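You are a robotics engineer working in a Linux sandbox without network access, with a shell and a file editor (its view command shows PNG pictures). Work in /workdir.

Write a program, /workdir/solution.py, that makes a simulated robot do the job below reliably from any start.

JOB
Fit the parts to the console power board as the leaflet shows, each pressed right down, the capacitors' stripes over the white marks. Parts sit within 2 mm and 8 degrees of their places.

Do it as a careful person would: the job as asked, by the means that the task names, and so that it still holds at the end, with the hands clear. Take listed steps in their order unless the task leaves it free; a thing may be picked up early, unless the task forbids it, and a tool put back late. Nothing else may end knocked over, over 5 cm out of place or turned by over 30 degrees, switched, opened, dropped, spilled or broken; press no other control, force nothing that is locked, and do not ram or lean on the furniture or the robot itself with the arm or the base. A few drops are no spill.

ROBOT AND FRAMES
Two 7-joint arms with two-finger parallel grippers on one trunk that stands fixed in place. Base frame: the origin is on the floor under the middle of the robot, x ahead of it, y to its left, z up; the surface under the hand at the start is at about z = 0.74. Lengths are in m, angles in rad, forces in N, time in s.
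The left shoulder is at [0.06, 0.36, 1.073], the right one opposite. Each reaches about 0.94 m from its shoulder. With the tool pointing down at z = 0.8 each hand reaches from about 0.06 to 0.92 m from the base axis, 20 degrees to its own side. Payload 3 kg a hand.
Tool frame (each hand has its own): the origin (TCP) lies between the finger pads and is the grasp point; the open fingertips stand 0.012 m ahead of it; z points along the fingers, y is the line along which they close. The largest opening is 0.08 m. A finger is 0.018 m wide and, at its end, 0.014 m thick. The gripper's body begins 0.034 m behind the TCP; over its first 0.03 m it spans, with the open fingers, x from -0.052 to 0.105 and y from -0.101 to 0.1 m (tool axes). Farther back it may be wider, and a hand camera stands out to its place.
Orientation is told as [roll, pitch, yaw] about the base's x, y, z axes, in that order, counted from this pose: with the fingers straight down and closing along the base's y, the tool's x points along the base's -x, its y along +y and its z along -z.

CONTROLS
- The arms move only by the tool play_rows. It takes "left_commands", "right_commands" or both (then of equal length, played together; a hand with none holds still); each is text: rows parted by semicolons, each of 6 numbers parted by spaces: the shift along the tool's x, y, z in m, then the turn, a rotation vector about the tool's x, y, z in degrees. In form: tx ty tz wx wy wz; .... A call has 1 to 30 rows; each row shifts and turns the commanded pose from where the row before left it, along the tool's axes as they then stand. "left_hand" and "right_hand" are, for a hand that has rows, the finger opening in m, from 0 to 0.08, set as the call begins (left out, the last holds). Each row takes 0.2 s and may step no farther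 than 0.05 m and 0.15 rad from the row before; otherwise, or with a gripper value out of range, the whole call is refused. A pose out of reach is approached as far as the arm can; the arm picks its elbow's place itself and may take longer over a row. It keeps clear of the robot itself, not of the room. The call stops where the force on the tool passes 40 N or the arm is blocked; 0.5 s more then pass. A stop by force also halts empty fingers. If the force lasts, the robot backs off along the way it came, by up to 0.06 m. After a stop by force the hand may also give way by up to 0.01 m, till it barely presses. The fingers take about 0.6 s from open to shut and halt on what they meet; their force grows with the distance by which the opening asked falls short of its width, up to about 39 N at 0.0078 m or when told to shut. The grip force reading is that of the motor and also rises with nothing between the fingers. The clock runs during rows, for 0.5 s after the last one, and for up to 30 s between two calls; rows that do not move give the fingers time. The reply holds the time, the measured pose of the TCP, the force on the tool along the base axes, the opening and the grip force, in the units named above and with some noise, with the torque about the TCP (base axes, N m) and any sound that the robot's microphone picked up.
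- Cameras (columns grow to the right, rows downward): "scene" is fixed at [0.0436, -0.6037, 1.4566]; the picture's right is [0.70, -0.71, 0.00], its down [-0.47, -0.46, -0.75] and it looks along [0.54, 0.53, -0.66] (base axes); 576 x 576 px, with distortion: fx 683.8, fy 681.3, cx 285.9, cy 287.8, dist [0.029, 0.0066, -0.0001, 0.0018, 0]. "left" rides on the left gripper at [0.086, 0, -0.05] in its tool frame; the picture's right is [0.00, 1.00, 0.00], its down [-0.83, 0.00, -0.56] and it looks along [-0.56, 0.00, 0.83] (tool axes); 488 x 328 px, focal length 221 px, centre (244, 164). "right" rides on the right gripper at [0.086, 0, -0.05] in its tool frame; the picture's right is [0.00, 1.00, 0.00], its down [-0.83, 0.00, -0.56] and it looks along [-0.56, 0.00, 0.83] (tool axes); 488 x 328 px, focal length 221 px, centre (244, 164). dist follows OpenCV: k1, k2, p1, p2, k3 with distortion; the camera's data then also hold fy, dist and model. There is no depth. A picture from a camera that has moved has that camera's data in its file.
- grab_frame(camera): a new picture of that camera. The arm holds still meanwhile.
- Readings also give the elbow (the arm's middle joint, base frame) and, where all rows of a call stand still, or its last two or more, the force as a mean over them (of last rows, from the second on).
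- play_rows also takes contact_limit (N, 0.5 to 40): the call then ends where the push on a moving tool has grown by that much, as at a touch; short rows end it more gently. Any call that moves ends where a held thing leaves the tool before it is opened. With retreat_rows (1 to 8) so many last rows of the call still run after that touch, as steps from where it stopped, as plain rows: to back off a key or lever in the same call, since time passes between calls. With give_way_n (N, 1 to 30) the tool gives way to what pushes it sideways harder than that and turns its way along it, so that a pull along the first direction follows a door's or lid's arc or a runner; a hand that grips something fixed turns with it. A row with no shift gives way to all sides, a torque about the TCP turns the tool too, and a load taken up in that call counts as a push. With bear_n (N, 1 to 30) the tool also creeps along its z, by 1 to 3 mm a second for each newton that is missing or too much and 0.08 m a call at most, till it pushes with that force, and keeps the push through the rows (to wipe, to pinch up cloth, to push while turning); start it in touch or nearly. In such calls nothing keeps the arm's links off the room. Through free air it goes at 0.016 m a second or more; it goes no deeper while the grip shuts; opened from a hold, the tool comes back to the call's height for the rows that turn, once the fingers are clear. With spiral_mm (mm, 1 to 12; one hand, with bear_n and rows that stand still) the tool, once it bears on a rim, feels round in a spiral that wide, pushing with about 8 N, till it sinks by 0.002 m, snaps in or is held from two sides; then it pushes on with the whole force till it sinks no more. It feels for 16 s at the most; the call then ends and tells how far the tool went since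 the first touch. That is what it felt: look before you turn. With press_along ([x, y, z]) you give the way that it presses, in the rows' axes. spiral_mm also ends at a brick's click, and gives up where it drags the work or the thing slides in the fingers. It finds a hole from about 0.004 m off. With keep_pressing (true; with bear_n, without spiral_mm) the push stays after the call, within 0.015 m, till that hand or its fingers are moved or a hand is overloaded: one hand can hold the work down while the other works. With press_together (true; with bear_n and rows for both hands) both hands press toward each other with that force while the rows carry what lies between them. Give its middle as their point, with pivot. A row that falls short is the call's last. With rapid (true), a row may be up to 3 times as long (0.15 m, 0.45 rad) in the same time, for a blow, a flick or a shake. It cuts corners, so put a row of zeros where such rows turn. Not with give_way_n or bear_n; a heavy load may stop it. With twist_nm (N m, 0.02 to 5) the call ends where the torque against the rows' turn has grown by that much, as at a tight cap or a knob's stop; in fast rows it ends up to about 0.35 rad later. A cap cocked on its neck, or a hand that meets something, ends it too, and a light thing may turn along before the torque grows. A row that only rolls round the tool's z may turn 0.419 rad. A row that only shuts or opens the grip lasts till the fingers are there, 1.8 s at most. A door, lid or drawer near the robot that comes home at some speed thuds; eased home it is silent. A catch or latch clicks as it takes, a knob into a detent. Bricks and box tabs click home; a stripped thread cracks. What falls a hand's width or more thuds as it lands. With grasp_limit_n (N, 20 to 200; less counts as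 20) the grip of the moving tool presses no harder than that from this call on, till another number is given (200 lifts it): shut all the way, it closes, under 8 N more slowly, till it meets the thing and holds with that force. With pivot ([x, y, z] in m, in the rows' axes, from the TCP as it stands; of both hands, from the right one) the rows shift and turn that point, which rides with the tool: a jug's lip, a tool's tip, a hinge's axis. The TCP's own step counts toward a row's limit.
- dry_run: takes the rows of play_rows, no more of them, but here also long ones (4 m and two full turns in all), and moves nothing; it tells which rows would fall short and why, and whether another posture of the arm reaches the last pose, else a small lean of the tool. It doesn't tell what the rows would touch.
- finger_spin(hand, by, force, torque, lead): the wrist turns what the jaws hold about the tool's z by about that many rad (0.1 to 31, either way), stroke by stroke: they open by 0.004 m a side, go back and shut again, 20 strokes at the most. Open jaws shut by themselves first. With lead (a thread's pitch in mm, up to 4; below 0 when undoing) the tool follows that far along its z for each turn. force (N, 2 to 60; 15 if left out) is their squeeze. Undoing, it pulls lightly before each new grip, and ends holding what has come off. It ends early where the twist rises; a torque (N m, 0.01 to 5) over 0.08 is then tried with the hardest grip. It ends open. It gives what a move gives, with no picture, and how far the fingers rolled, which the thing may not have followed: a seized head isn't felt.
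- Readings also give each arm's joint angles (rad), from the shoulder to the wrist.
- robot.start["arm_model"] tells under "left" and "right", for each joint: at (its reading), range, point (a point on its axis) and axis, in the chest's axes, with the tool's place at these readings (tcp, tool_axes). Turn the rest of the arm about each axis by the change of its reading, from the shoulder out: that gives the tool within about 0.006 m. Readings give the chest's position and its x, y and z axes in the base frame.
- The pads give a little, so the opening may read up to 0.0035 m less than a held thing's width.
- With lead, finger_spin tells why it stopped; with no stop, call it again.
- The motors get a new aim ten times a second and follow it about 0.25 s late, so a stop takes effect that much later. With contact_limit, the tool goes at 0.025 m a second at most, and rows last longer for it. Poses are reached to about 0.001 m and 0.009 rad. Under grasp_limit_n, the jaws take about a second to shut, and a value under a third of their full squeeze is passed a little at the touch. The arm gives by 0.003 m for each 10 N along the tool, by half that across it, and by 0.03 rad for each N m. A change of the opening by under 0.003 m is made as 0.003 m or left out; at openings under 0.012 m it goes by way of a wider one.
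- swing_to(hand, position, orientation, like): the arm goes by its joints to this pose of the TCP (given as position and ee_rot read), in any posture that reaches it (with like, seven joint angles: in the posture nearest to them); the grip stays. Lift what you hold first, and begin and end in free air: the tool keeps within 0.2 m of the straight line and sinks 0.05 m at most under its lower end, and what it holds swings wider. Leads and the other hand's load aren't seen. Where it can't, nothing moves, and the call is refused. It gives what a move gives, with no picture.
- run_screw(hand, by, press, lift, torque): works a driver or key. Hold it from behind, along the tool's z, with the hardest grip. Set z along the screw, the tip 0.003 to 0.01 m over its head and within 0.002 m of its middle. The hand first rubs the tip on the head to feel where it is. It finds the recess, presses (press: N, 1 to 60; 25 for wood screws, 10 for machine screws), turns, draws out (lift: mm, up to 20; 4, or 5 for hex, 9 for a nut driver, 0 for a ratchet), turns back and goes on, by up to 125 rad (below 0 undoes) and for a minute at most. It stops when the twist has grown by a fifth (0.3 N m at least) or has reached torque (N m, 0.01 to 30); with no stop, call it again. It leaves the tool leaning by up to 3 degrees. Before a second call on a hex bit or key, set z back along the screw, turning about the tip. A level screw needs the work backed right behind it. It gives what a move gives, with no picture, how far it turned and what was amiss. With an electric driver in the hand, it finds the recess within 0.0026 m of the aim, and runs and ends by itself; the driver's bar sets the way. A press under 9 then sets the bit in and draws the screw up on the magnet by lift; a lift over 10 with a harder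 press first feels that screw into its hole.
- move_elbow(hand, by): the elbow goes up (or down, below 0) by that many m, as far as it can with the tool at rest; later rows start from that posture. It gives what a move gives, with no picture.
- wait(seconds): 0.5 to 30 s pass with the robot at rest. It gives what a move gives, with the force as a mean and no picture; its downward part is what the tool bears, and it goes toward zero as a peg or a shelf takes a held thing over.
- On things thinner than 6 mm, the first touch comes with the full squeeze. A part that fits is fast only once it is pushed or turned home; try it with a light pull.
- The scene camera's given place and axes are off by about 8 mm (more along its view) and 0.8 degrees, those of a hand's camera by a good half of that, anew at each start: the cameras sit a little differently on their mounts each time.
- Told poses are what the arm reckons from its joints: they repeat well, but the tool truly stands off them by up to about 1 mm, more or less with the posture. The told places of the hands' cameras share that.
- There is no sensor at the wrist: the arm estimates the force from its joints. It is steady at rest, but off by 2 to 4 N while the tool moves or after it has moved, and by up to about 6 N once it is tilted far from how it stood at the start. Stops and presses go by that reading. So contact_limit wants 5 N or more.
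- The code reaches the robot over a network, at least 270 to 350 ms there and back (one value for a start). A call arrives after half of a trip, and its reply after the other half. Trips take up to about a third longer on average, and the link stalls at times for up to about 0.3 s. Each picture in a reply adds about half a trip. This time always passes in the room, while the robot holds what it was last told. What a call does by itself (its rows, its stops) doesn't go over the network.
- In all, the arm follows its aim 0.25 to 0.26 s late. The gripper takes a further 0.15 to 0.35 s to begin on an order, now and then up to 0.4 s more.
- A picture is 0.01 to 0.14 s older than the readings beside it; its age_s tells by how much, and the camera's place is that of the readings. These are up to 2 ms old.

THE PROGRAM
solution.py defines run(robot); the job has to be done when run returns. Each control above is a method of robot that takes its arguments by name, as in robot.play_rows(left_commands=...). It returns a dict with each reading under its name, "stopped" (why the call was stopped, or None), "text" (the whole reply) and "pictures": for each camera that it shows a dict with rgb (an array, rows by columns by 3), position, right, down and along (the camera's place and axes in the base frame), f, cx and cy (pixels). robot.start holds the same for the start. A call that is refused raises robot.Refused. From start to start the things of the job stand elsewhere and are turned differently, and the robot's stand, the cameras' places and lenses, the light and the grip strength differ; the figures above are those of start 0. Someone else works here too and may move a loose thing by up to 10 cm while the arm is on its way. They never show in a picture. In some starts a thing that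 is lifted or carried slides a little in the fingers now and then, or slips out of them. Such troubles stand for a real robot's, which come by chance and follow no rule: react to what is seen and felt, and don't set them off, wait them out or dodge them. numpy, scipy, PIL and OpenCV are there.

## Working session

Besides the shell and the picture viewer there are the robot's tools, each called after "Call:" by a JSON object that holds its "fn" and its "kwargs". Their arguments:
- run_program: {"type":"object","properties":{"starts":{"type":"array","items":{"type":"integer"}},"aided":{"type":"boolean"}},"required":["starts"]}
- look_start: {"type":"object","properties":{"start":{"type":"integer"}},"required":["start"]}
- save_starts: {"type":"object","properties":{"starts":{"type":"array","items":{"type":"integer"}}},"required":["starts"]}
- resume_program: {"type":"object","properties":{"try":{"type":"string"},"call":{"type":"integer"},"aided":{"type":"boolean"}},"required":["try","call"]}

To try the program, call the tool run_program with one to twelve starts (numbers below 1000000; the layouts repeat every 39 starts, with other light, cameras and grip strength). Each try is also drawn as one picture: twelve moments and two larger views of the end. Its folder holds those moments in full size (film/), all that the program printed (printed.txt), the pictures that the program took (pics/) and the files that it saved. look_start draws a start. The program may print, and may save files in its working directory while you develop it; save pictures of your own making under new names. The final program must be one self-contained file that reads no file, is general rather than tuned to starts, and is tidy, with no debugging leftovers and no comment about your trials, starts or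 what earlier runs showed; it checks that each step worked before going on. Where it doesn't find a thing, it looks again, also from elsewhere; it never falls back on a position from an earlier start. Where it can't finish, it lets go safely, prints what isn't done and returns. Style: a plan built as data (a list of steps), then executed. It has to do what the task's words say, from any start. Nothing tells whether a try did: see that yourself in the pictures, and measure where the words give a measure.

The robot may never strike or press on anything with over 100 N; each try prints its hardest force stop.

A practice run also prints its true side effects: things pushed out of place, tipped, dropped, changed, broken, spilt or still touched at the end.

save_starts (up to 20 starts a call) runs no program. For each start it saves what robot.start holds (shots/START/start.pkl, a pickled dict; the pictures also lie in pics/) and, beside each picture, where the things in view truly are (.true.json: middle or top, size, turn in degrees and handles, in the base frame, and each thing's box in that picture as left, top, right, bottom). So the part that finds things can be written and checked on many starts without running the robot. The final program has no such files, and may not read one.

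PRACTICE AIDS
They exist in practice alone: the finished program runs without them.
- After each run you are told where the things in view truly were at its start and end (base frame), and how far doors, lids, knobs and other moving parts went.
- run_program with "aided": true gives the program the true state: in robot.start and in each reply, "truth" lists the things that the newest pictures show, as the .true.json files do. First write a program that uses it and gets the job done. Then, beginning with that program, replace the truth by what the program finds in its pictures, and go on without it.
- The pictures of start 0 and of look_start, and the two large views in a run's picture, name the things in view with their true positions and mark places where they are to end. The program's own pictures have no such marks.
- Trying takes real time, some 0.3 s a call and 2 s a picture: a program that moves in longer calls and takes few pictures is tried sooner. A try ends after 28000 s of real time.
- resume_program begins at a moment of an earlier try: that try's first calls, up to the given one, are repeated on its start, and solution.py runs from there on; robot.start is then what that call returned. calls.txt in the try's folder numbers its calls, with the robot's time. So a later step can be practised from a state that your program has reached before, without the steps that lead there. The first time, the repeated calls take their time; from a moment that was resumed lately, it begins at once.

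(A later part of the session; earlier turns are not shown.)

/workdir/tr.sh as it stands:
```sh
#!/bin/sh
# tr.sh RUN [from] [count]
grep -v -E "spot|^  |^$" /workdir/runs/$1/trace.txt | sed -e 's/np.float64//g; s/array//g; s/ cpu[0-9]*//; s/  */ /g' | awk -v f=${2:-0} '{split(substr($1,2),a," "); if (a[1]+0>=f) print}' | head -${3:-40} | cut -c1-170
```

```bash
cd /workdir && ls && wc -l src/*.py && ./tr.sh 011_start0 47 80
```

```text
__pycache__
bd.py
build.sh
core.py
devlib.py
harness.py
off.py
pics
rp.py
runs
shots
sk.py
solution.py
src
start0
sv.py
t1.py
t10.py
t11.py
t12.py
t13.py
t14.py
t15.py
t16.py
t17.py
t18.py
t19.py
t2.py
t20.py
t3.py
t4.py
t5.py
t6.py
t7.py
t8.py
t9.py
tr.sh
truth.py
v
viewparts.py
    21 src/00_head.py
    68 src/10_geom.py
   196 src/20_models.py
   188 src/30_board.py
   214 src/40_fit.py
   151 src/50_search.py
    89 src/60_solids.py
   209 src/65_arms.py
   230 src/70_bench.py
   244 src/75_grasps.py
   167 src/80_work.py
   307 src/85_fitter.py
    27 src/99_run.py
  2111 total
[50 90s] ways 321 [271, 236, 237] 270 180
[50 90s] review output connector -> output connector [ 415.22 -289.54 754.58] [ 1. 0.01 -0.01] 320 321 0.69
[50 90s] fetch J2 2.6 right (([ 8.5, -0. , -4. ]), ([-1., 0., -0.]), (0.25), (0.04))
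[52 94s] hover [ 0.07 -0.02 0.02] 0.7 278 0.6
[54 97s] settle [-0.19 0.62 0.55 0.19 0.21 0.28] [ 0.06 0.47 -0.75 -0.09 -0.31 -0.23]
[55 98s] settle [ 0.06 0.47 -0.75 -0.09 -0.31 -0.23] [ 1.07 -0.16 0.46 -0.09 -0.31 -0.23]
[56 100s] close in [ 0.3 -0.24 0.16]
[57 102s] grip 25.5 of 26.0
[63 116s] measure [-0.2 0.57 0.22] [-0.8 -0.5 0.84] 179 0.39
[63 116s] hand over [ 0. 0. 18.5] [0. 1. 0.] 0.8
[66 120s] settle [ 1.09 0.77 0.2 -0.03 -0.12 0.09] [-0.18 0.07 -0.22 0.2 0.27 -0.19]
[67 122s] close in [-0. -0.96 0.04]
[68 123s] settle [-0. -0.96 0.04 0.2 0.27 -0.19] [-0.07 0.64 -0.04 -0.13 -0.12 0.05]
[69 124s] settle [-0.07 0.64 -0.04 -0.13 -0.12 0.05] [-0. 0.64 -0.11 -0.03 -0.07 0.09]
[70 126s] grip 25.5 of 26.0
[78 145s] ways 246 [202, 197, 179] 202 180
[78 145s] measure [-0.07 0.83 -0.14] [-2. -0.27 0.57] 246 0.81
[81 154s] slide 1.2 [-1.13 0.21 1.79] [-0.01 -2.22 0.01] 0.17
[81 154s] footprint [-1.51 0.71] 0.51
[84 158s] settle [-0.24 -0.03 -0.75 -0.07 -0.09 -0.1 ] [-0.12 -0.23 0.85 -0.07 -0.09 -0.1 ]
[85 159s] settle [-0.12 -0.23 0.85 -0.07 -0.09 -0.1 ] [-0.04 0.07 -0.45 -0.06 -0.03 0.36]
[85 159s] above [ 0.07 -0.03 8.95]
[86 165s] reply: stopped in row 3 (left hand): it sank and bears again, or is held from two sides; the commanded pose is now th ['the left tool went since the first touch
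[86 165s] pressed [-1.03 -1.83 0.15] [-1.1 1.9 3. ]
[88 169s] FITTED J2
[91 180s] no view: no clear way for the right hand
[91 180s] no view: no clear way for the right hand
[91 180s] no view: no clear way for the right hand
[91 180s] no view: no clear way for the right hand
[91 180s] no view: no clear way for the right hand
[91 180s] no view: no clear way for the right hand
[91 180s] no view: no clear way for the right hand
[91 180s] no view: no clear way for the right hand
[91 180s] no view: no clear way for the right hand
[91 180s] no view: no clear way for the right hand
[91 180s] no view: no clear way for the right hand
[91 180s] no view: no clear way for the right hand
[91 180s] no view: no clear way for the right hand
[91 180s] no view: no clear way for the right hand
[91 180s] no view: no clear way for the right hand
[91 180s] no view: no clear way for the right hand
[91 180s] no view: no clear way for the right hand
[91 180s] no view: no clear way for the right hand
[91 180s] TROUBLE the part is not where it was
[91 180s] search mains connector [0.36 0.14 0.75]
[103 215s] ways 247 [231, 246, 244] 247 178
[103 215s] review mains connector -> mains connector [357.71 137.48 748.47] [-0.03 0.02 -1. ] 249 247 0.44
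[103 215s] fetch J1 0.6 right (([-0. , 0. , -4.5]), ([ 0., -0., 1.]), (0.59), (0.038))
[106 227s] hover [-0.09 -0.43 -0.06] 0.0 269 0.48
[108 230s] settle [-1.89 -1.12 -1.97 0.02 -0.48 0.07] [-0.01 -0.44 -0.02 -0.03 0.04 0.06]
[109 231s] close in [-0.52 -0.46 -0.71]
[110 232s] settle [-0.52 -0.46 -0.71 -0.03 0.04 0.06] [ 0.45 0.09 0.41 -0.03 0.04 0.06]
[111 233s] settle [ 0.45 0.09 0.41 -0.03 0.04 0.06] [ 0.41 -0.01 0.31 -0.03 0.04 0.06]
[112 235s] grip 23.1 of 24.0
[118 250s] measure [ 0.1 -2.2 -0.08] [-1.48 -0.94 0.07] 142 0.29
[118 250s] hand over [ 0. 0. 14.5] [-1. 0. 0.] 1.0
[121 254s] settle [-0.21 0.44 -0.64 0.29 0. 0.03] [-0.22 -0.42 -0.47 -0.15 0.33 -0.02]
[122 255s] settle [-0.22 -0.42 -0.47 -0.15 0.33 -0.02] [ 0.35 0.11 0.35 0.06 -0.27 -0.38]
[123 257s] close in [-0.42 0.23 0.07]
[124 259s] grip 17.1 of 18.0
[132 278s] ways 129 [106, 116, 105] 131 179
[132 278s] measure [ -0. 178.36 -0.42] [ 0.34 2.13 -1.76] 131 0.52
[132 278s] TROUBLE the part sits otherwise in the fingers than was planned
[134 288s] TROUBLE no clear way for the right hand
[135 289s] TROUBLE no clear way for the right hand
[136 291s] TROUBLE no clear way for the right hand
[137 292s] TROUBLE no clear way for the right hand
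[138 294s] TROUBLE no clear way for the right hand
[138 294s] GAVE UP the mains connector did not go into J1
[138 294s] set down 0 [-174. -108. 8.]
[141 302s] reply: stopped in row 3 (left hand): the force on the tool changed by as much as was asked; the commanded pose now li []
[148 320s] ways 369 [353, 353] 355 180
[148 320s] review film capacitor -> film capacitor [ 604.89 -310.17 766.69] [0.01 0.03 1. ] 369 369 0.83
[148 320s] fetch C1 0.3 right (([ 0., 0., 19.]), ([ 0., 0., -1.]), (1.0), (0.025))
[151 331s] hover [ 0.28 0.25 -0.02] 0.5 266 0.77
[153 334s] settle [-0.25 0.62 -1.52 -0.25 -0.17 0.03] [-0.43 -0.13 0.16 0.15 0.29 0.1 ]
[154 336s] close in [-0.39 0.28 0.18]
[155 338s] grip 10.2 of 11.0
[161 351s] ways 219 [206, 206] 207 180
[161 351s] measure [ 0.26 0.47 -0.09] [-0.68 0.26 -0.32] 219 0.64
```

```bash
cd /workdir && cat src/00_head.py src/10_geom.py src/20_models.py
```

```text
"""Fit the thirteen parts to the console power board in the order of the leaflet.

Poses are 4 x 4 matrices in the base frame, in metres; the shape tables are in millimetres.
A part's own frame has its origin in the middle of the underside of its body, z up (the pins
point along -z), and x and y along the board's x and y when it is fitted.
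"""
import itertools
from dataclasses import dataclass, replace
from functools import cache

import cv2
import numpy as np
from scipy.optimize import least_squares
from scipy.spatial.transform import Rotation

MM = 1e-3
HANDS = ("left", "right")
OTHER = {"left": "right", "right": "left"}
SIDE = {"left": 1.0, "right": -1.0}
X, Y, Z = np.eye(3)


# ---------------------------------------------------------------------------------- geometry

FINGERS_DOWN = np.diag([-1.0, 1.0, -1.0])


def pose(position=(0, 0, 0), rotation=None):
    T = np.eye(4)
    T[:3, 3] = position
    if rotation is not None:
        T[:3, :3] = rotation
    return T


def inverse(T):
    return pose(-T[:3, :3].T @ T[:3, 3], T[:3, :3].T)


def apply(T, points):
    return np.asarray(points) @ T[:3, :3].T + T[:3, 3]


def turn(axis, degrees):
    """Rotation matrix about a unit axis."""
    return cv2.Rodrigues(np.asarray(axis, float) * np.radians(degrees))[0]


def from_vector(v):
    """Pose from a shift and a rotation vector."""
    return pose(v[:3], cv2.Rodrigues(np.array(v[3:], float))[0])


def to_vector(T):
    return np.r_[T[:3, 3], Rotation.from_matrix(T[:3, :3]).as_rotvec()]


def angle_between(A, B):
    """Angle in degrees between the orientations of two poses."""
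    return np.degrees(np.arccos(np.clip((np.sum(A[:3, :3] * B[:3, :3]) - 1) / 2, -1, 1)))


def distance(A, B):
    return np.linalg.norm(A[:3, 3] - B[:3, 3])


def shifted(T, shift):
    """The pose moved along the base axes."""
    return pose(T[:3, 3] + shift, T[:3, :3])


def frame(z, x):
    """Rotation with this z axis and its x axis as near to x as can be."""
    z = np.asarray(z, float) / np.linalg.norm(z)
    x = np.asarray(x, float) - np.dot(x, z) * z
    x /= np.linalg.norm(x)
    return np.column_stack([x, np.cross(z, x), z])


def pointing(yaw=0.0, pitch=0.0):
    """Tool orientation: fingers down, pitched (camera up is positive), then yawed."""
    return turn(Z, yaw) @ turn(Y, pitch) @ FINGERS_DOWN


def between(A, B, share):
    """The pose at that share of the straight way from A to B."""
    spin = Rotation.from_matrix(A[:3, :3].T @ B[:3, :3]).as_rotvec()
    return pose(A[:3, 3] + share * (B[:3, 3] - A[:3, 3]), A[:3, :3] @ cv2.Rodrigues(share * spin)[0])


# -------------------------------------------------------------------------- shapes of things

# Colour of each material beside the mat, and how much darker or brighter it may show.
MATERIALS = {
    "mat": ((0.78, 1.00, 0.75), 0.55, 1.2),
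    "table": ((1.10, 1.10, 1.08), 0.6, 1.2),
    "black": ((0.50, 0.48, 0.49), 0.3, 1.4),
    "white": ((1.65, 1.60, 1.45), 0.5, 1.15),
    "metal": ((1.35, 1.33, 1.28), 0.5, 1.5),
    "pin": ((1.40, 1.35, 1.18), 0.55, 1.5),
    "mirror": ((1.10, 1.20, 1.05), 0.5, 1.6),
    "yellow": ((1.50, 1.22, 0.25), 0.5, 1.25),
    "gold": ((1.25, 1.10, 0.50), 0.5, 1.25),
    "red": ((1.35, 0.38, 0.35), 0.5, 1.25),
    "copper": ((1.05, 0.45, 0.15), 0.45, 1.3),
    "brown": ((1.15, 0.80, 0.50), 0.5, 1.2),
    "blue": ((0.35, 0.70, 1.25), 0.45, 1.25),
    "green": ((0.36, 0.80, 0.42), 0.45, 1.25),
    "stripe": ((1.30, 1.30, 1.20), 0.5, 1.25),
    "white print": ((0.90, 0.88, 0.85), 0.5, 1.3),
    "gold print": ((0.75, 0.92, 0.45), 0.5, 1.25),
    "grey": ((1.00, 0.99, 0.94), 0.1, 2.2),
    "finger": ((1.30, 1.30, 1.30), 0.35, 1.5),
}
PIN_LENGTH = 7.0


def prism(axis, outline, low, high, material, ends=None, smooth=False):
    """Faces of a convex prism; the outline runs anticlockwise in the two axes after `axis`.

    A face is (corners, material, group); the faces of a group are taken to shade alike."""
    outline = np.asarray(outline, float)
    lower, upper = (np.roll(np.column_stack([np.full(len(outline), h), outline]), axis, 1) for h in (low, high))
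    faces = [(upper, ends or material, None), (lower[::-1], material, None)]
    for i in range(len(outline)):
        corners = np.array([lower[i - 1], lower[i], upper[i], upper[i - 1]])
        faces.append((corners, material, "round" if smooth else None))
    return faces


def box(x, y, z, material):
    """Faces of a box; a side given as one number reaches that far both ways."""
    (x0, x1), (y0, y1), (z0, z1) = ((-s, s) if np.isscalar(s) else s for s in (x, y, z))
    return prism(2, [(x0, y0), (x1, y0), (x1, y1), (x0, y1)], z0, z1, material)


def ring(radius, count, centre=(0, 0)):
    arc = 2 * np.pi * (np.arange(count) + 0.5) / count
    return np.add(centre, radius * np.column_stack([np.cos(arc), np.sin(arc)]))


def rounded(half_a, half_b, radius, centre=(0, 0)):
    corners = ring(radius * 1.03, 12)
    return corners + np.sign(corners) * (half_a - radius, half_b - radius) + centre


def sleeve_print(radius, middle, spread, low, high, material):
    """A patch on the side of an upright can, `spread` degrees to both sides of `middle`."""
    arc = np.radians(np.linspace(middle - spread, middle + spread, 7))
    rim = (radius + 0.1) * np.column_stack([np.cos(arc), np.sin(arc)])
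    return [(np.array([[*a, low], [*b, low], [*b, high], [*a, high]]), material, f"print {middle}")
            for a, b in zip(rim, rim[1:])]


def can(radius, height, sleeve, stripe, text):
    return (prism(2, ring(radius, 24), 0, height, sleeve, smooth=True)
            + prism(2, ring(0.8 * radius, 12), height, height + 0.1, "mirror")[:1]
            + sleeve_print(radius, -90, 25, 0.14 * height, height, stripe)
            + sleeve_print(radius, 0, 42, 0.48 * height, 0.8 * height, text)
            + sleeve_print(radius, 180, 42, 0.48 * height, 0.8 * height, text))


class Shape:
    """Faces made ready for drawing."""

    def __init__(self, faces):
        self.corners = np.vstack([corners for corners, _, _ in faces]) * MM
        ends = np.cumsum([len(corners) for corners, _, _ in faces])
        self.spans = list(zip(np.r_[0, ends[:-1]], ends))
        normals = np.array([np.cross(c[1] - c[0], c[2] - c[1]) for c, _, _ in faces], float)
        self.normals = normals / np.linalg.norm(normals, axis=1, keepdims=True)
        self.anchors = self.corners[[first for first, _ in self.spans]]
        keys = [(material, group or tuple(np.round(normal, 1) + 0))
                for (_, material, group), normal in zip(faces, self.normals)]
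        groups = list(dict.fromkeys(keys))
        self.labels = np.array([groups.index(key) + 1 for key in keys])
        self.materials = [material for material, _ in groups]


@dataclass
class Kind:
    """One kind of part: the size of its body, its pins and its looks."""
    size: tuple
    pins: tuple
    faces: list
    distinct: float                 # the share of its outline that it usually explains in a picture
    round: bool = False
    either_way: bool = False        # it looks and fits the same after half a turn
    flats: tuple = None             # the boxes whose sides the fingers meet, closing along x and along y

    def __post_init__(self):
        self.flats = self.flats or ((self.size[0] / 2, self.size[1] / 2, (0, self.size[2])),) * 2
        legs = [(corners, material, "round") for pin in self.pins for corners, material, _ in
                prism(2, ring(0.8, 6, pin), 0.4 - PIN_LENGTH, 0, "pin")]
        self.shape = Shape(self.faces + legs)
        self.middle = np.array([0, 0, self.size[2] / 2]) * MM


KINDS = {
    "output connector": Kind(
        (14, 26, 14), ((0, -8), (0, 0), (0, 8)),
        box(5.9, 12.7, (0, 14), "white") + box((5.9, 8), 3.8, (6, 11.5), "brown")
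        + box(3.1, 10.5, (14, 14.1), "black")[:1], 0.55),
    "mains connector": Kind(
        (18, 24, 16), ((5, -7), (5, 7), (-5, 0)),
        box(9, 12, (0, 16), "black"), 0.3),
    "film capacitor": Kind(
        (26, 11, 19), ((-11.25, 0), (11.25, 0)),
        box(13, 5.5, (0, 19), "yellow"), 0.6, either_way=True),
    "disc varistor": Kind(
        (18, 6, 20), ((-5, 0), (5, 0)),
        prism(1, ring(9, 16, (11, 0)), -2, 2, "blue", smooth=True)
        + prism(1, ring(7.8, 16, (11, 0)), -3, 3, "blue", smooth=True)
        + box((-6, -4), 1, (0, 5), "blue") + box((4, 6), 1, (0, 5), "blue"), 0.4,
        either_way=True, flats=((9, 2, (9, 13)), (6.5, 3, (5, 18)))),
    "bridge rectifier": Kind(
        (22, 6, 19), ((-7.5, 0), (-2.5, 0), (2.5, 0), (7.5, 0)),
        prism(1, [(0, -11), (15, -11), (19, -7), (19, 11), (0, 11)], -2.5, 2.5, "black")
        + box((-6.5, -0.5), 2.2, (18.9, 19.1), "red"), 0.12,
        flats=((11, 2.5, (0, 15)), (11, 2.5, (0, 19)))),
    "copper choke": Kind(
        (26, 20, 25), ((-9, -6.5), (-9, 6.5), (9, -6.5), (9, 6.5)),
        box(13, 10, (0, 2.5), "black") + box((-12, -9.5), 7, (2.5, 24), "black")
        + box((9.5, 12), 7, (2.5, 24), "black") + box(1.2, 10, (2.5, 25), "white")
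        + prism(0, ring(9, 16, (0, 14)), -9.5, 9.5, "copper", smooth=True), 0.4,
        either_way=True, flats=((12, 7, (0, 24)), (2, 10, (0, 25)))),
    "transformer": Kind(
        (34, 30, 28), ((-13, -11), (-13, 11), (13, -5), (13, 5)),
        box(17, 15, (0, 3), "black") + prism(2, rounded(16, 10.5, 4), 3, 24, "red", smooth=True)
        + box(6, 15, (3, 28), "yellow") + box((-13.5, -9), 6.5, (23.9, 24.1), "white"), 0.48,
        flats=((16, 7, (3, 24)), (6, 15, (0, 28)))),
    "small capacitor": Kind(
        (16, 16, 25), ((0, -3.75), (0, 3.75)),
        can(8, 25, "green", "gold", "gold print"), 0.2, round=True),
    "transistor heat sink": Kind(
        (36, 16, 32), ((-12.5, 0), (12.5, 0), (0, -4.5)),
        box(18, (-2, 1), (0, 32), "metal") + box(6, (-7, -2), (3, 19), "black")
        + [face for x in np.linspace(-17.3, 17.3, 7) for face in box((x - 0.7, x + 0.7), (1, 9), (0, 32), "metal")], 0.4,
        flats=((18, (-2, 9), (0, 32)), (18, (-2, 9), (21, 32)))),
    "large capacitor": Kind(
        (22, 22, 36), ((0, -5), (0, 5)),
        can(11, 36, "black", "stripe", "white print"), 0.22, round=True),
}

# The footprints printed on the board, from the middle of its upper face.
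PLACES = {
    "J2": ("output connector", (99, 2)),
    "J1": ("mains connector", (-96, -34)),
    "C1": ("film capacitor", (-88, 40)),
    "RV1": ("disc varistor", (-90, 4)),
    "D1": ("bridge rectifier", (-44, 2)),
    "L1": ("copper choke", (-44, 38)),
    "T1": ("transformer", (26, -4)),
    "C4": ("small capacitor", (68, 36)),
    "C5": ("small capacitor", (68, 2)),
    "C6": ("small capacitor", (68, -32)),
    "Q1": ("transistor heat sink", (12, 42)),
    "C2": ("large capacitor", (-54, -34)),
    "C3": ("large capacitor", (-16, -34)),
}


# The tray, from the middle of its mat: its foam pads (middle, size) and the ticket on it.
TRAY_HALF = np.array([0.33, 0.15])
MAT_THICKNESS, PAD_HEIGHT, BOARD_HEIGHT = 8 * MM, 9 * MM, 18 * MM
PADS = [((-280, 80), (32, 26)), ((-220, 80), (24, 24)), ((-160, 80), (34, 28)), ((160, 80), (24, 24)),
        ((220, 80), (19, 34)), ((-220, 10), (30, 30)), ((-160, 10), (22, 44)), ((160, 10), (42, 38)),
        ((220, 10), (30, 30)), ((-220, -60), (26, 14)), ((-160, -60), (24, 24)), ((160, -60), (30, 14)),
        ((220, -60), (34, 22))]
BOARD_HALF = np.array([0.119, 0.069])


def finger_shape(opening):
    """Both fingers in the tool frame."""
    tip = [(-6, -8.7), (9.3, -8.7), (12, -6), (12, 6), (9.3, 8.7), (-6, 8.7)]
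    faces = []
    for side in (1, -1):
        gap = opening / MM / 2
        for low, high, material in ((0, 8.6, "black"), (8.6, 14.3, "finger")):
            faces += prism(1, tip, *sorted(side * (gap + y) for y in (low, high)), material)
        for outline, half in (([(19, -26), (26, -26), (14.5, -6), (8, -6)], 9.5),
                              ([(13, -40), (26, -40), (26, -26), (13, -26)], 10.5)):
            faces += prism(0, ((np.array(outline) + (gap, 0)) * (side, 1))[::side], -half, half, "finger")
    return Shape(faces)
```

```bash
cd /workdir && cat src/30_board.py src/40_fit.py
```

```text
# ------------------------------------------------------------------------ pictures and board


@dataclass
class View:
    """One picture of a hand's camera, with the pose and opening of that hand."""
    hand: str
    rgb: np.ndarray
    lens: np.ndarray            # f, cx, cy
    told: np.ndarray            # the camera's pose as the robot tells it
    camera: np.ndarray          # the same with the error of the mount taken out
    tool: np.ndarray
    opening: float
    colours: np.ndarray = None  # the picture without the camera's cast
    hidden: np.ndarray = None   # inverse depth of what may stand in front of a part
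    ground: np.ndarray = None   # which of GROUNDS each pixel shows where no part lies

    def project(self, points, camera=None):
        """Pixels of base-frame points, and their depths."""
        local = apply(inverse(self.camera if camera is None else camera), points)
        depth = np.maximum(local[..., 2], 1e-3)
        return self.lens[0] * local[..., :2] / depth[..., None] + self.lens[1:], local[..., 2]

    def sample(self, image, points):
        """The image's values at base-frame points, and whether each point is in the picture."""
        pixels, depths = self.project(points)
        limits = np.array(image.shape[1::-1]) - 1
        inside = np.all((pixels > 0) & (pixels < limits), -1) & (depths > 0.02)
        at = np.clip(np.round(pixels), 0, limits).astype(int)
        inside &= self.hidden[at[..., 1], at[..., 0]] * depths < 1
        return image[at[..., 1], at[..., 0]], inside

    def flat(self, image, plane, centre, half, step):
        """The image as it falls on the z = 0 plane of a pose: columns along x, rows along y."""
        size = np.round(2 * np.asarray(half) / step).astype(int) + 1
        grid = np.array([[step, 0, centre[0] - half[0]], [0, step, centre[1] - half[1]], [0, 0, 1]])
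        f, cx, cy = self.lens
        local = (inverse(self.camera) @ plane)[:3, [0, 1, 3]]
        warp = np.array([[f, 0, cx], [0, f, cy], [0, 0, 1]]) @ local @ grid
        return cv2.warpPerspective(image, warp, tuple(size), flags=cv2.INTER_LINEAR | cv2.WARP_INVERSE_MAP)


def print_of_board(centre, half, step, angle=0.0):
    """The board's white print and the rims of its holes, drawn round a point of it."""
    fine = 4
    size = np.round(2 * np.asarray(half) / step).astype(int) + 1
    image = np.zeros((size[1] * fine, size[0] * fine), np.uint8)
    spin = turn(Z, angle)[:2, :2]

    def pixels(points):
        cells = ((np.asarray(points) * MM - centre) @ spin.T + half) / step
        return np.round(((cells + 0.5) * fine - 0.5) * 16).astype(np.int32)

    arc = np.radians(np.arange(0, 361, 10))
    circle = np.column_stack([np.cos(arc), np.sin(arc)])
    line = max(1, round(0.7 * MM / step * fine))
    for kind, spot in PLACES.values():
        part = KINDS[kind]
        reach = np.array(part.size[:2]) / 2 + 1.2
        if part.round:
            cv2.polylines(image, [pixels(spot + reach * circle)], True, 200, line, shift=4)
            cv2.fillPoly(image, [pixels(spot + reach * circle[18:])], 255, shift=4)
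        else:
            box = reach * [[-1, -1], [1, -1], [1, 1], [-1, 1]]
            cv2.polylines(image, [pixels(spot + box)], True, 200, line, shift=4)
        for pin in part.pins:
            cv2.fillPoly(image, [pixels(np.add(spot, pin) + 2.2 * circle)], 190, shift=4)
            cv2.fillPoly(image, [pixels(np.add(spot, pin) + 1.25 * circle)], 0, shift=4)
    return cv2.resize(image, tuple(size), interpolation=cv2.INTER_AREA).astype(np.float32)


def whiteness(view):
    """Bright where the picture is neither green nor dark."""
    return view.rgb[..., 0].astype(np.float32)


def band_pass(image, fine, coarse):
    return cv2.GaussianBlur(image, (0, 0), fine) - cv2.GaussianBlur(image, (0, 0), coarse)


def search_board(view, height):
    """Best match of the board's print anywhere in a picture: its pose and the score."""
    step, half, span = 2 * MM, np.array([0.115, 0.115]), np.array([0.45, 0.45])
    axis = view.camera[:3, 2]
    centre = (view.camera[:3, 3] + axis * (height - view.camera[2, 3]) / axis[2])[:2]
    flat = view.flat(cv2.GaussianBlur(whiteness(view), (0, 0), 0.7), pose((0, 0, height)), centre, span, step)
    flat = np.clip(band_pass(flat, 0.8, 4), -25, 25)
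    best = (0.0, None)
    for angle in np.arange(0, 360, 3):
        model = band_pass(print_of_board(np.zeros(2), half, step, angle), 0.8, 4)
        scores = cv2.matchTemplate(flat, np.clip(model, -40, 40), cv2.TM_CCORR)
        _, score, _, spot = cv2.minMaxLoc(scores)
        if score > best[0]:
            best = (score, angle, spot, np.clip(model, -40, 40))
    _, angle, (column, row), model = best
    patch = flat[row:row + model.shape[0], column:column + model.shape[1]][np.abs(model) > 2]
    score = np.corrcoef(patch, model[np.abs(model) > 2])[0, 1]
    middle = centre - span + half + np.array([column, row]) * step
    return pose((*middle, height), turn(Z, angle)), score


def match_print(view, board, centre, half, reach, step=0.25 * MM):
    """Where a patch of the board's print shows: its offset in the board's plane, and the score."""
    half = np.round(np.asarray(half) / step) * step
    reach = round(reach / step) * step
    depth = view.project(apply(board, [*centre, 0]))[1]
    blur = max(0.75 * depth / view.lens[0] / step, 0.6)
    coarse = 3 * MM / step
    margin = round(2 * coarse)
    model = band_pass(print_of_board(centre, half + margin * step, step), blur, coarse)
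    seen = view.flat(whiteness(view), board, centre, half + reach + margin * step, step)
    if view.ground is None:
        seen = band_pass(seen, 0.6, coarse)
    else:
        bare = cv2.erode((view.hidden == 0).astype(np.float32), np.ones((5, 5), np.uint8))
        around = view.flat(bare, board, centre, half + reach + margin * step, step)
        seen = around * (blurred(seen, 0.6) - blurred(seen * around, coarse) / (blurred(around, coarse) + 1e-3))
        model *= view.flat(bare, board, centre, half + margin * step, step)
    inner = np.s_[margin:-margin, margin:-margin]
    scores = cv2.matchTemplate(seen[inner], model[inner], cv2.TM_CCOEFF_NORMED)
    _, score, _, (column, row) = cv2.minMaxLoc(scores)
    if not (0 < column < scores.shape[1] - 1 and 0 < row < scores.shape[0] - 1):
        return np.zeros(2), 0.0
    peak = []
    for index, (low, top, high) in ((column, scores[row, column - 1:column + 2]), (row, scores[row - 1:row + 2, column])):
        peak.append(index + 0.5 * (low - high) / min(low - 2 * top + high, -1e-9))
    return np.array(peak) * step - reach, score


def board_marks(view, board, coarse):
    """Points of the board and the pixels at which they show: whole footprints, or single holes."""
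    points, pixels = [], []
    for kind, spot in PLACES.values():
        part = KINDS[kind]
        if coarse:
            patches = [(np.array(spot) * MM, (np.array(part.size[:2]) / 2 + 3) * MM, 9 * MM, 0.5 * MM, 0.5)]
        else:
            patches = [(np.add(spot, pin) * MM, np.full(2, 2.75 * MM), 1.5 * MM, 0.25 * MM, 0.65) for pin in part.pins]
        for centre, half, reach, step, least in patches:
            offset, score = match_print(view, board, centre, half, reach, step)
            if score > least:
                points.append([*centre, 0])
                pixels.append(view.project(apply(board, [*(centre + offset), 0]))[0])
    return np.reshape(points, (-1, 3)), np.reshape(pixels, (-1, 2))


def sight_board(view, board):
    """The board's holes in one picture, from a rough pose: points and pixels, or None."""
    for coarse in (True, False, False):
        points, pixels = board_marks(view, board, coarse)
        if len(points) < (5 if coarse else 12):
            return None
        prior = np.array([0.02, 0.02, 0.01, 0.02, 0.02, 0.1])

        def errors(v):
            seen = view.project(apply(board @ from_vector(v), points))[0]
            return np.r_[(seen - pixels).ravel(), 0.3 * v / prior]

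        fit = least_squares(errors, np.zeros(6), loss="soft_l1", f_scale=0.4, x_scale=prior)
        board = board @ from_vector(fit.x)
    good = np.hypot(*fit.fun[:-6].reshape(-1, 2).T) < 0.8
    return (points[good], pixels[good], board) if good.sum() >= 12 else None


def calibrate(sightings, board, fingers):
    """The board's pose and the error of each camera's mount.

    `sightings` are views of the board, each of which may stand off its told pose by a little, as the arms do.
    `fingers` gives for each hand the grasp point as told and as seen, both in its camera's frame."""
    mount_spread = np.array([5 * MM] * 3 + [0.01] * 3)
    arm_spread = np.array([0.4 * MM] * 3 + [0.001] * 3)
    board_spread = np.array([0.05, 0.05, 0.02, 0.002, 0.002, 0.2])
    spread = np.vstack([board_spread, mount_spread, mount_spread] + [arm_spread] * len(sightings))

    def errors(values):
        steps = values.reshape(-1, 6) * spread
        found = board @ from_vector(steps[0])
        out = [values]
        for (view, points, pixels), own in zip(sightings, steps[3:]):
            camera = view.told @ from_vector(steps[1 + HANDS.index(view.hand)] + own)
            out.append((view.project(apply(found, points), camera)[0] - pixels).ravel() / 0.25)
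        for hand, (told, seen) in fingers.items():
            out.append((apply(from_vector(steps[1 + HANDS.index(hand)]), seen) - told) / (0.25 * MM))
        return np.concatenate(out)

    steps = least_squares(errors, np.zeros(spread.size), method="lm").x.reshape(-1, 6) * spread
    return board @ from_vector(steps[0]), {hand: from_vector(steps[1 + i]) for i, hand in enumerate(HANDS)}

# ----------------------------------------------------------------- fitting shapes to pictures


NEAREST = 0.01
GROUNDS = ("beyond", "other", "table", "mat", "pad", "board")


def cut_off(corners):
    """What is left of a face, given in a camera's frame, in front of the lens."""
    kept = []
    for a, b in zip(corners, np.roll(corners, -1, 0)):
        if a[2] >= NEAREST:
            kept.append(a)
        if (a[2] < NEAREST) != (b[2] < NEAREST):
            kept.append(a + (b - a) * (NEAREST - a[2]) / (b[2] - a[2]))
    return np.reshape(kept, (-1, 3))


def draw(shape, local, lens, window, fine=1):
    """Labels and inverse depths of a shape, posed in a camera's frame, in a window of pixels."""
    left, top, width, height = window
    f = lens[0] * fine
    centre = (lens[1:] - (left, top) + 0.5) * fine - 0.5

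    def fixed_point(points):
        return np.round(16 * (f * points[:, :2] / np.maximum(points[:, 2:], NEAREST) + centre)).astype(np.int32)

    corners = apply(local, shape.corners)
    fixed, all_in_front = fixed_point(corners), corners[:, 2].min() >= NEAREST
    normals = shape.normals @ local[:3, :3].T
    levels = np.sum(normals * apply(local, shape.anchors), axis=1)
    labels = np.zeros((height * fine, width * fine), np.uint8)
    nearness = np.zeros(labels.shape, np.float32)
    columns = ((np.arange(width * fine) - centre[0]) / f).astype(np.float32)
    rows = ((np.arange(height * fine) - centre[1]) / f).astype(np.float32)
    for index in np.flatnonzero(levels < -2e-4):
        span = slice(*shape.spans[index])
        outline = fixed[span] if all_in_front else fixed_point(cut_off(corners[span]))
        if len(outline) < 3:
            continue
        x0, y0 = np.maximum(outline.min(0) >> 4, 0)
        x1, y1 = np.minimum((outline.max(0) >> 4) + 2, labels.shape[::-1])
        if x1 <= x0 or y1 <= y0:
            continue
        mask = np.zeros((y1 - y0, x1 - x0), np.uint8)
        cv2.fillConvexPoly(mask, outline - (x0 << 4, y0 << 4), 1, shift=4)
        a, b, c = (normals[index] / levels[index]).astype(np.float32)
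        near = (a * columns[x0:x1] + c) + (b * rows[y0:y1])[:, None]
        front = (near > nearness[y0:y1, x0:x1]) & mask.view(bool)
        np.copyto(nearness[y0:y1, x0:x1], near, where=front)
        np.copyto(labels[y0:y1, x0:x1], np.uint8(shape.labels[index]), where=front)
    return labels, nearness


def blurred(image, sigma):
    return cv2.GaussianBlur(image, (0, 0), sigma, borderType=cv2.BORDER_REPLICATE)


def filled_in(image, known, sigma):
    """The image smoothed over its known pixels and carried on into the others."""
    weight = known.astype(np.float32)
    stack = np.dstack([image * weight[..., None], weight])
    total = blurred(stack, sigma)
    for share in (1e-2, 1e-4, 1e-6):
        stack = cv2.resize(stack, None, fx=0.4, fy=0.4, interpolation=cv2.INTER_AREA)
        total += share * cv2.resize(blurred(stack, sigma), weight.shape[::-1], interpolation=cv2.INTER_LINEAR)
        if min(stack.shape[:2]) < 3:
            break
    return total[..., :-1] / (total[..., -1:] + 1e-12)


def contrast(change, colour):
    """A change of colour in units of what shading and grain can cause: brightness and two hues."""
    level = colour.mean(-1) + 0.02
    step = change.mean(-1)
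    hue = change - (step / level)[..., None] * colour
    hue_spread = 0.06 + 0.06 * level
    return np.stack([step / (0.05 + 0.13 * level), (hue[..., 0] - hue[..., 1]) / hue_spread,
                     (hue[..., 2] - 0.5 * (hue[..., 0] + hue[..., 1])) / (1.4 * hue_spread)], -1)


def mismatch(seen, expected):
    """From 0 for like colours to 1 for unlike ones."""
    square = np.sum(contrast(seen - expected, expected) ** 2, -1)
    return square / (square + 4)


def nearest_shade(seen, material, play=0.0):
    """The colour nearest to the one seen that the material can have."""
    colour, darkest, brightest = MATERIALS[material]
    colour = np.array(colour, np.float32)
    shade = np.clip(seen.mean(-1, keepdims=True) / colour.mean(), darkest, brightest)
    limit = play * shade * colour.mean()
    return shade * colour + np.clip(seen - shade * colour, -limit, limit)


def mat_colour(views):
    """The colour in which a camera shows the mat, which then serves as its grey card."""
    pixels = np.vstack([blurred(view.rgb.astype(np.float32), 2)[::4, ::4].reshape(-1, 3) for view in views]) + 1
    ratios = pixels / pixels[:, 1:2]
    usual = np.array(MATERIALS["mat"][0])
    for reach in (0.12, 0.06, 0.04):
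        green = np.all(np.abs(ratios - usual) < reach, axis=1) & (pixels[:, 1] > 30)
        usual = np.median(ratios[green], 0)
    return usual * np.median(pixels[green, 1])


def balanced(rgb, card, even_out):
    """The picture in the colours of MATERIALS; `even_out` also lifts the shadows that lie on the mat."""
    mat = np.array(MATERIALS["mat"][0], np.float32)
    image = rgb * (mat / card).astype(np.float32)
    if even_out:
        small = cv2.resize(image, None, fx=0.25, fy=0.25, interpolation=cv2.INTER_AREA)
        green = np.all(np.abs(small / (small[..., 1:2] + 1e-3) - mat) < 0.045, axis=-1) & (small[..., 1] > 0.35)
        green = cv2.erode(green.astype(np.uint8), np.ones((3, 3), np.uint8)).astype(np.float32)
        sums = blurred(np.dstack([green * small[..., 1], green]), 4)
        sums += 0.03 * blurred(sums, 16) + 1e-4
        image /= cv2.resize(sums[..., 0] / sums[..., 1], image.shape[1::-1])[..., None]
    return image


def finger_nearness(view, tool, opening):
    """Inverse depth of a hand's fingers over the whole picture, drawn a little too large."""
    window = (0, 0, *view.rgb.shape[1::-1])
    nearness = draw(finger_shape(opening), inverse(view.camera) @ tool, view.lens, window)[1]
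    return cv2.dilate(nearness, np.ones((3, 3), np.uint8))


def compare(shape, T, view, soften=0.0, steps=True):
    """How well a posed shape explains a picture.

    Returns the area (mm2) that it explains better than the surroundings would, the area that it
    covers, and the normal equations for a step of the pose in the base frame."""
    fine = 2 if soften else 3
    sigma = np.hypot(0.75, soften)
    rim = int(1.5 + 1.5 * sigma)
    local = inverse(view.camera) @ T
    pixels, depths = view.project(apply(T, shape.corners))
    x0, y0 = np.maximum(pixels.min(0) - rim - 5, 0).astype(int)
    x1, y1 = np.minimum(pixels.max(0) + rim + 6, view.rgb.shape[1::-1]).astype(int)
    if depths.min() < 0.03 or x1 - x0 < 20 or y1 - y0 < 20:
        return 0.0, 0.0, np.zeros((6, 6)), np.zeros(6)
    size = (x1 - x0, y1 - y0)
    labels, nearness = draw(shape, local, view.lens, (x0, y0, *size), fine)
    sharp = view.colours[y0:y1, x0:x1]
    seen = blurred(sharp, soften) if soften else sharp
    coarse = labels[fine // 2::fine, fine // 2::fine]
    nearness = nearness[fine // 2::fine, fine // 2::fine]
    around = np.ones((2 * rim + 1,) * 2, np.uint8)
    reach = cv2.dilate(nearness, around)
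    nearness = np.where(nearness > 0, cv2.dilate(nearness, around[:3, :3]), reach)
    usable = (reach > 0) & ~(view.hidden[y0:y1, x0:x1] > nearness)

    inner = cv2.erode(coarse, around[:3, :3]) == cv2.dilate(coarse, around[:3, :3])
    weight = ((0.03 + inner) * usable).ravel()
    count = len(shape.materials) + 1
    total = np.bincount(coarse.ravel(), weight, count) + 1e-6
    means = np.column_stack([np.bincount(coarse.ravel(), weight * sharp[..., c].ravel(), count) for c in range(3)])
    table = np.zeros((count, 4), np.float32)
    for label, material in enumerate(shape.materials, 1):
        table[label] = (*nearest_shade(means[label] / total[label], material, 0.07), 1)
    layer = blurred(cv2.resize(table[labels], size, interpolation=cv2.INTER_AREA), sigma)
    behind = filled_in(sharp, reach == 0, 2.0)[usable]
    seen, cover = seen[usable], layer[usable][:, 3]
    expected = layer[usable][:, :3] + (1 - cover[:, None]) * behind
    depth = 1 / nearness[usable]
    cell = (depth / view.lens[0] / MM) ** 2
    without, within = mismatch(seen, behind), mismatch(seen, expected)
    if view.ground is not None:
        for ground, material in (("pad", "black"), ("other", "grey")):
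            on = view.ground[y0:y1, x0:x1][usable] == GROUNDS.index(ground)
            seen_odd, expected_odd = (mismatch(c[on], nearest_shade(c[on], material, 0.04)) for c in (seen, expected))
            without[on] = np.minimum(without[on], seen_odd)
            within[on] = np.minimum(within[on], np.maximum(seen_odd, expected_odd))
    gain = np.sum(cell * (without - within))
    if not steps:
        return gain, np.sum(cell * cover), None, None

    rows, columns = np.nonzero(usable)
    rays = np.column_stack([(columns + x0 - view.lens[1]) / view.lens[0],
                            (rows + y0 - view.lens[2]) / view.lens[0], np.ones(len(rows))])
    slopes = []
    for dx, dy in ((1, 0), (0, 1)):
        slope = cv2.Sobel(layer, cv2.CV_32F, dx, dy, ksize=1, scale=0.5)[usable]
        slopes.append(contrast(slope[:, :3] - slope[:, 3:] * behind, expected))
    error = contrast(seen - expected, expected)
    trust = 1 / (1 + np.sum(error ** 2, -1) / 4)
    along = np.stack([slopes[0], slopes[1], -slopes[0] * rays[:, :1] - slopes[1] * rays[:, 1:2]], -1)
    along = -(along * (view.lens[0] / depth)[:, None, None]) @ view.camera[:3, :3].T
    lever = apply(view.camera, rays * depth[:, None]) - apply(T, shape.corners.mean(0))
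    jacobian = np.concatenate([along, np.cross(lever[:, None], along)], -1)
    jacobian = (jacobian * np.sqrt(trust)[:, None, None]).reshape(-1, 6)
    error = (error * np.sqrt(trust)[:, None]).ravel()
    return gain, np.sum(cell * cover), jacobian.T @ jacobian, jacobian.T @ error


def fit_shape(shape, T, views, spread=(5, 5, 3, 15, 15, 30), axes=np.eye(3), stages=(2, 2, 2, 1, 1, 1, 0, 0, 0, 0)):
    """The pose near T at which a shape fits the pictures best, and the gain and cover per picture.

    `spread` is the doubt about T along and about the given axes, in mm and degrees."""
    centre = shape.corners.mean(0)
    basis = np.kron(np.eye(2), axes)
    scale = np.r_[np.array(spread[:3]) * MM, np.radians(spread[3:])]
    prior = basis @ np.diag(60 / scale ** 2) @ basis.T
    start = T
    for soften in stages:
        results = [compare(shape, T, view, soften) for view in views]
        off = np.r_[apply(T, centre) - apply(start, centre), to_vector(T @ inverse(start))[3:]]
        step = 1.4 * np.linalg.solve(sum(r[2] for r in results) + 1.4 * prior, sum(r[3] for r in results) - prior @ off)
        step /= max(1.0, np.linalg.norm(step[:3]) / (2 * MM), np.linalg.norm(step[3:]) / 0.2)
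        T = pose(apply(T, centre)) @ from_vector(step) @ pose(-apply(T, centre)) @ T
    return T, np.array([compare(shape, T, view, steps=False)[:2] for view in views])
```

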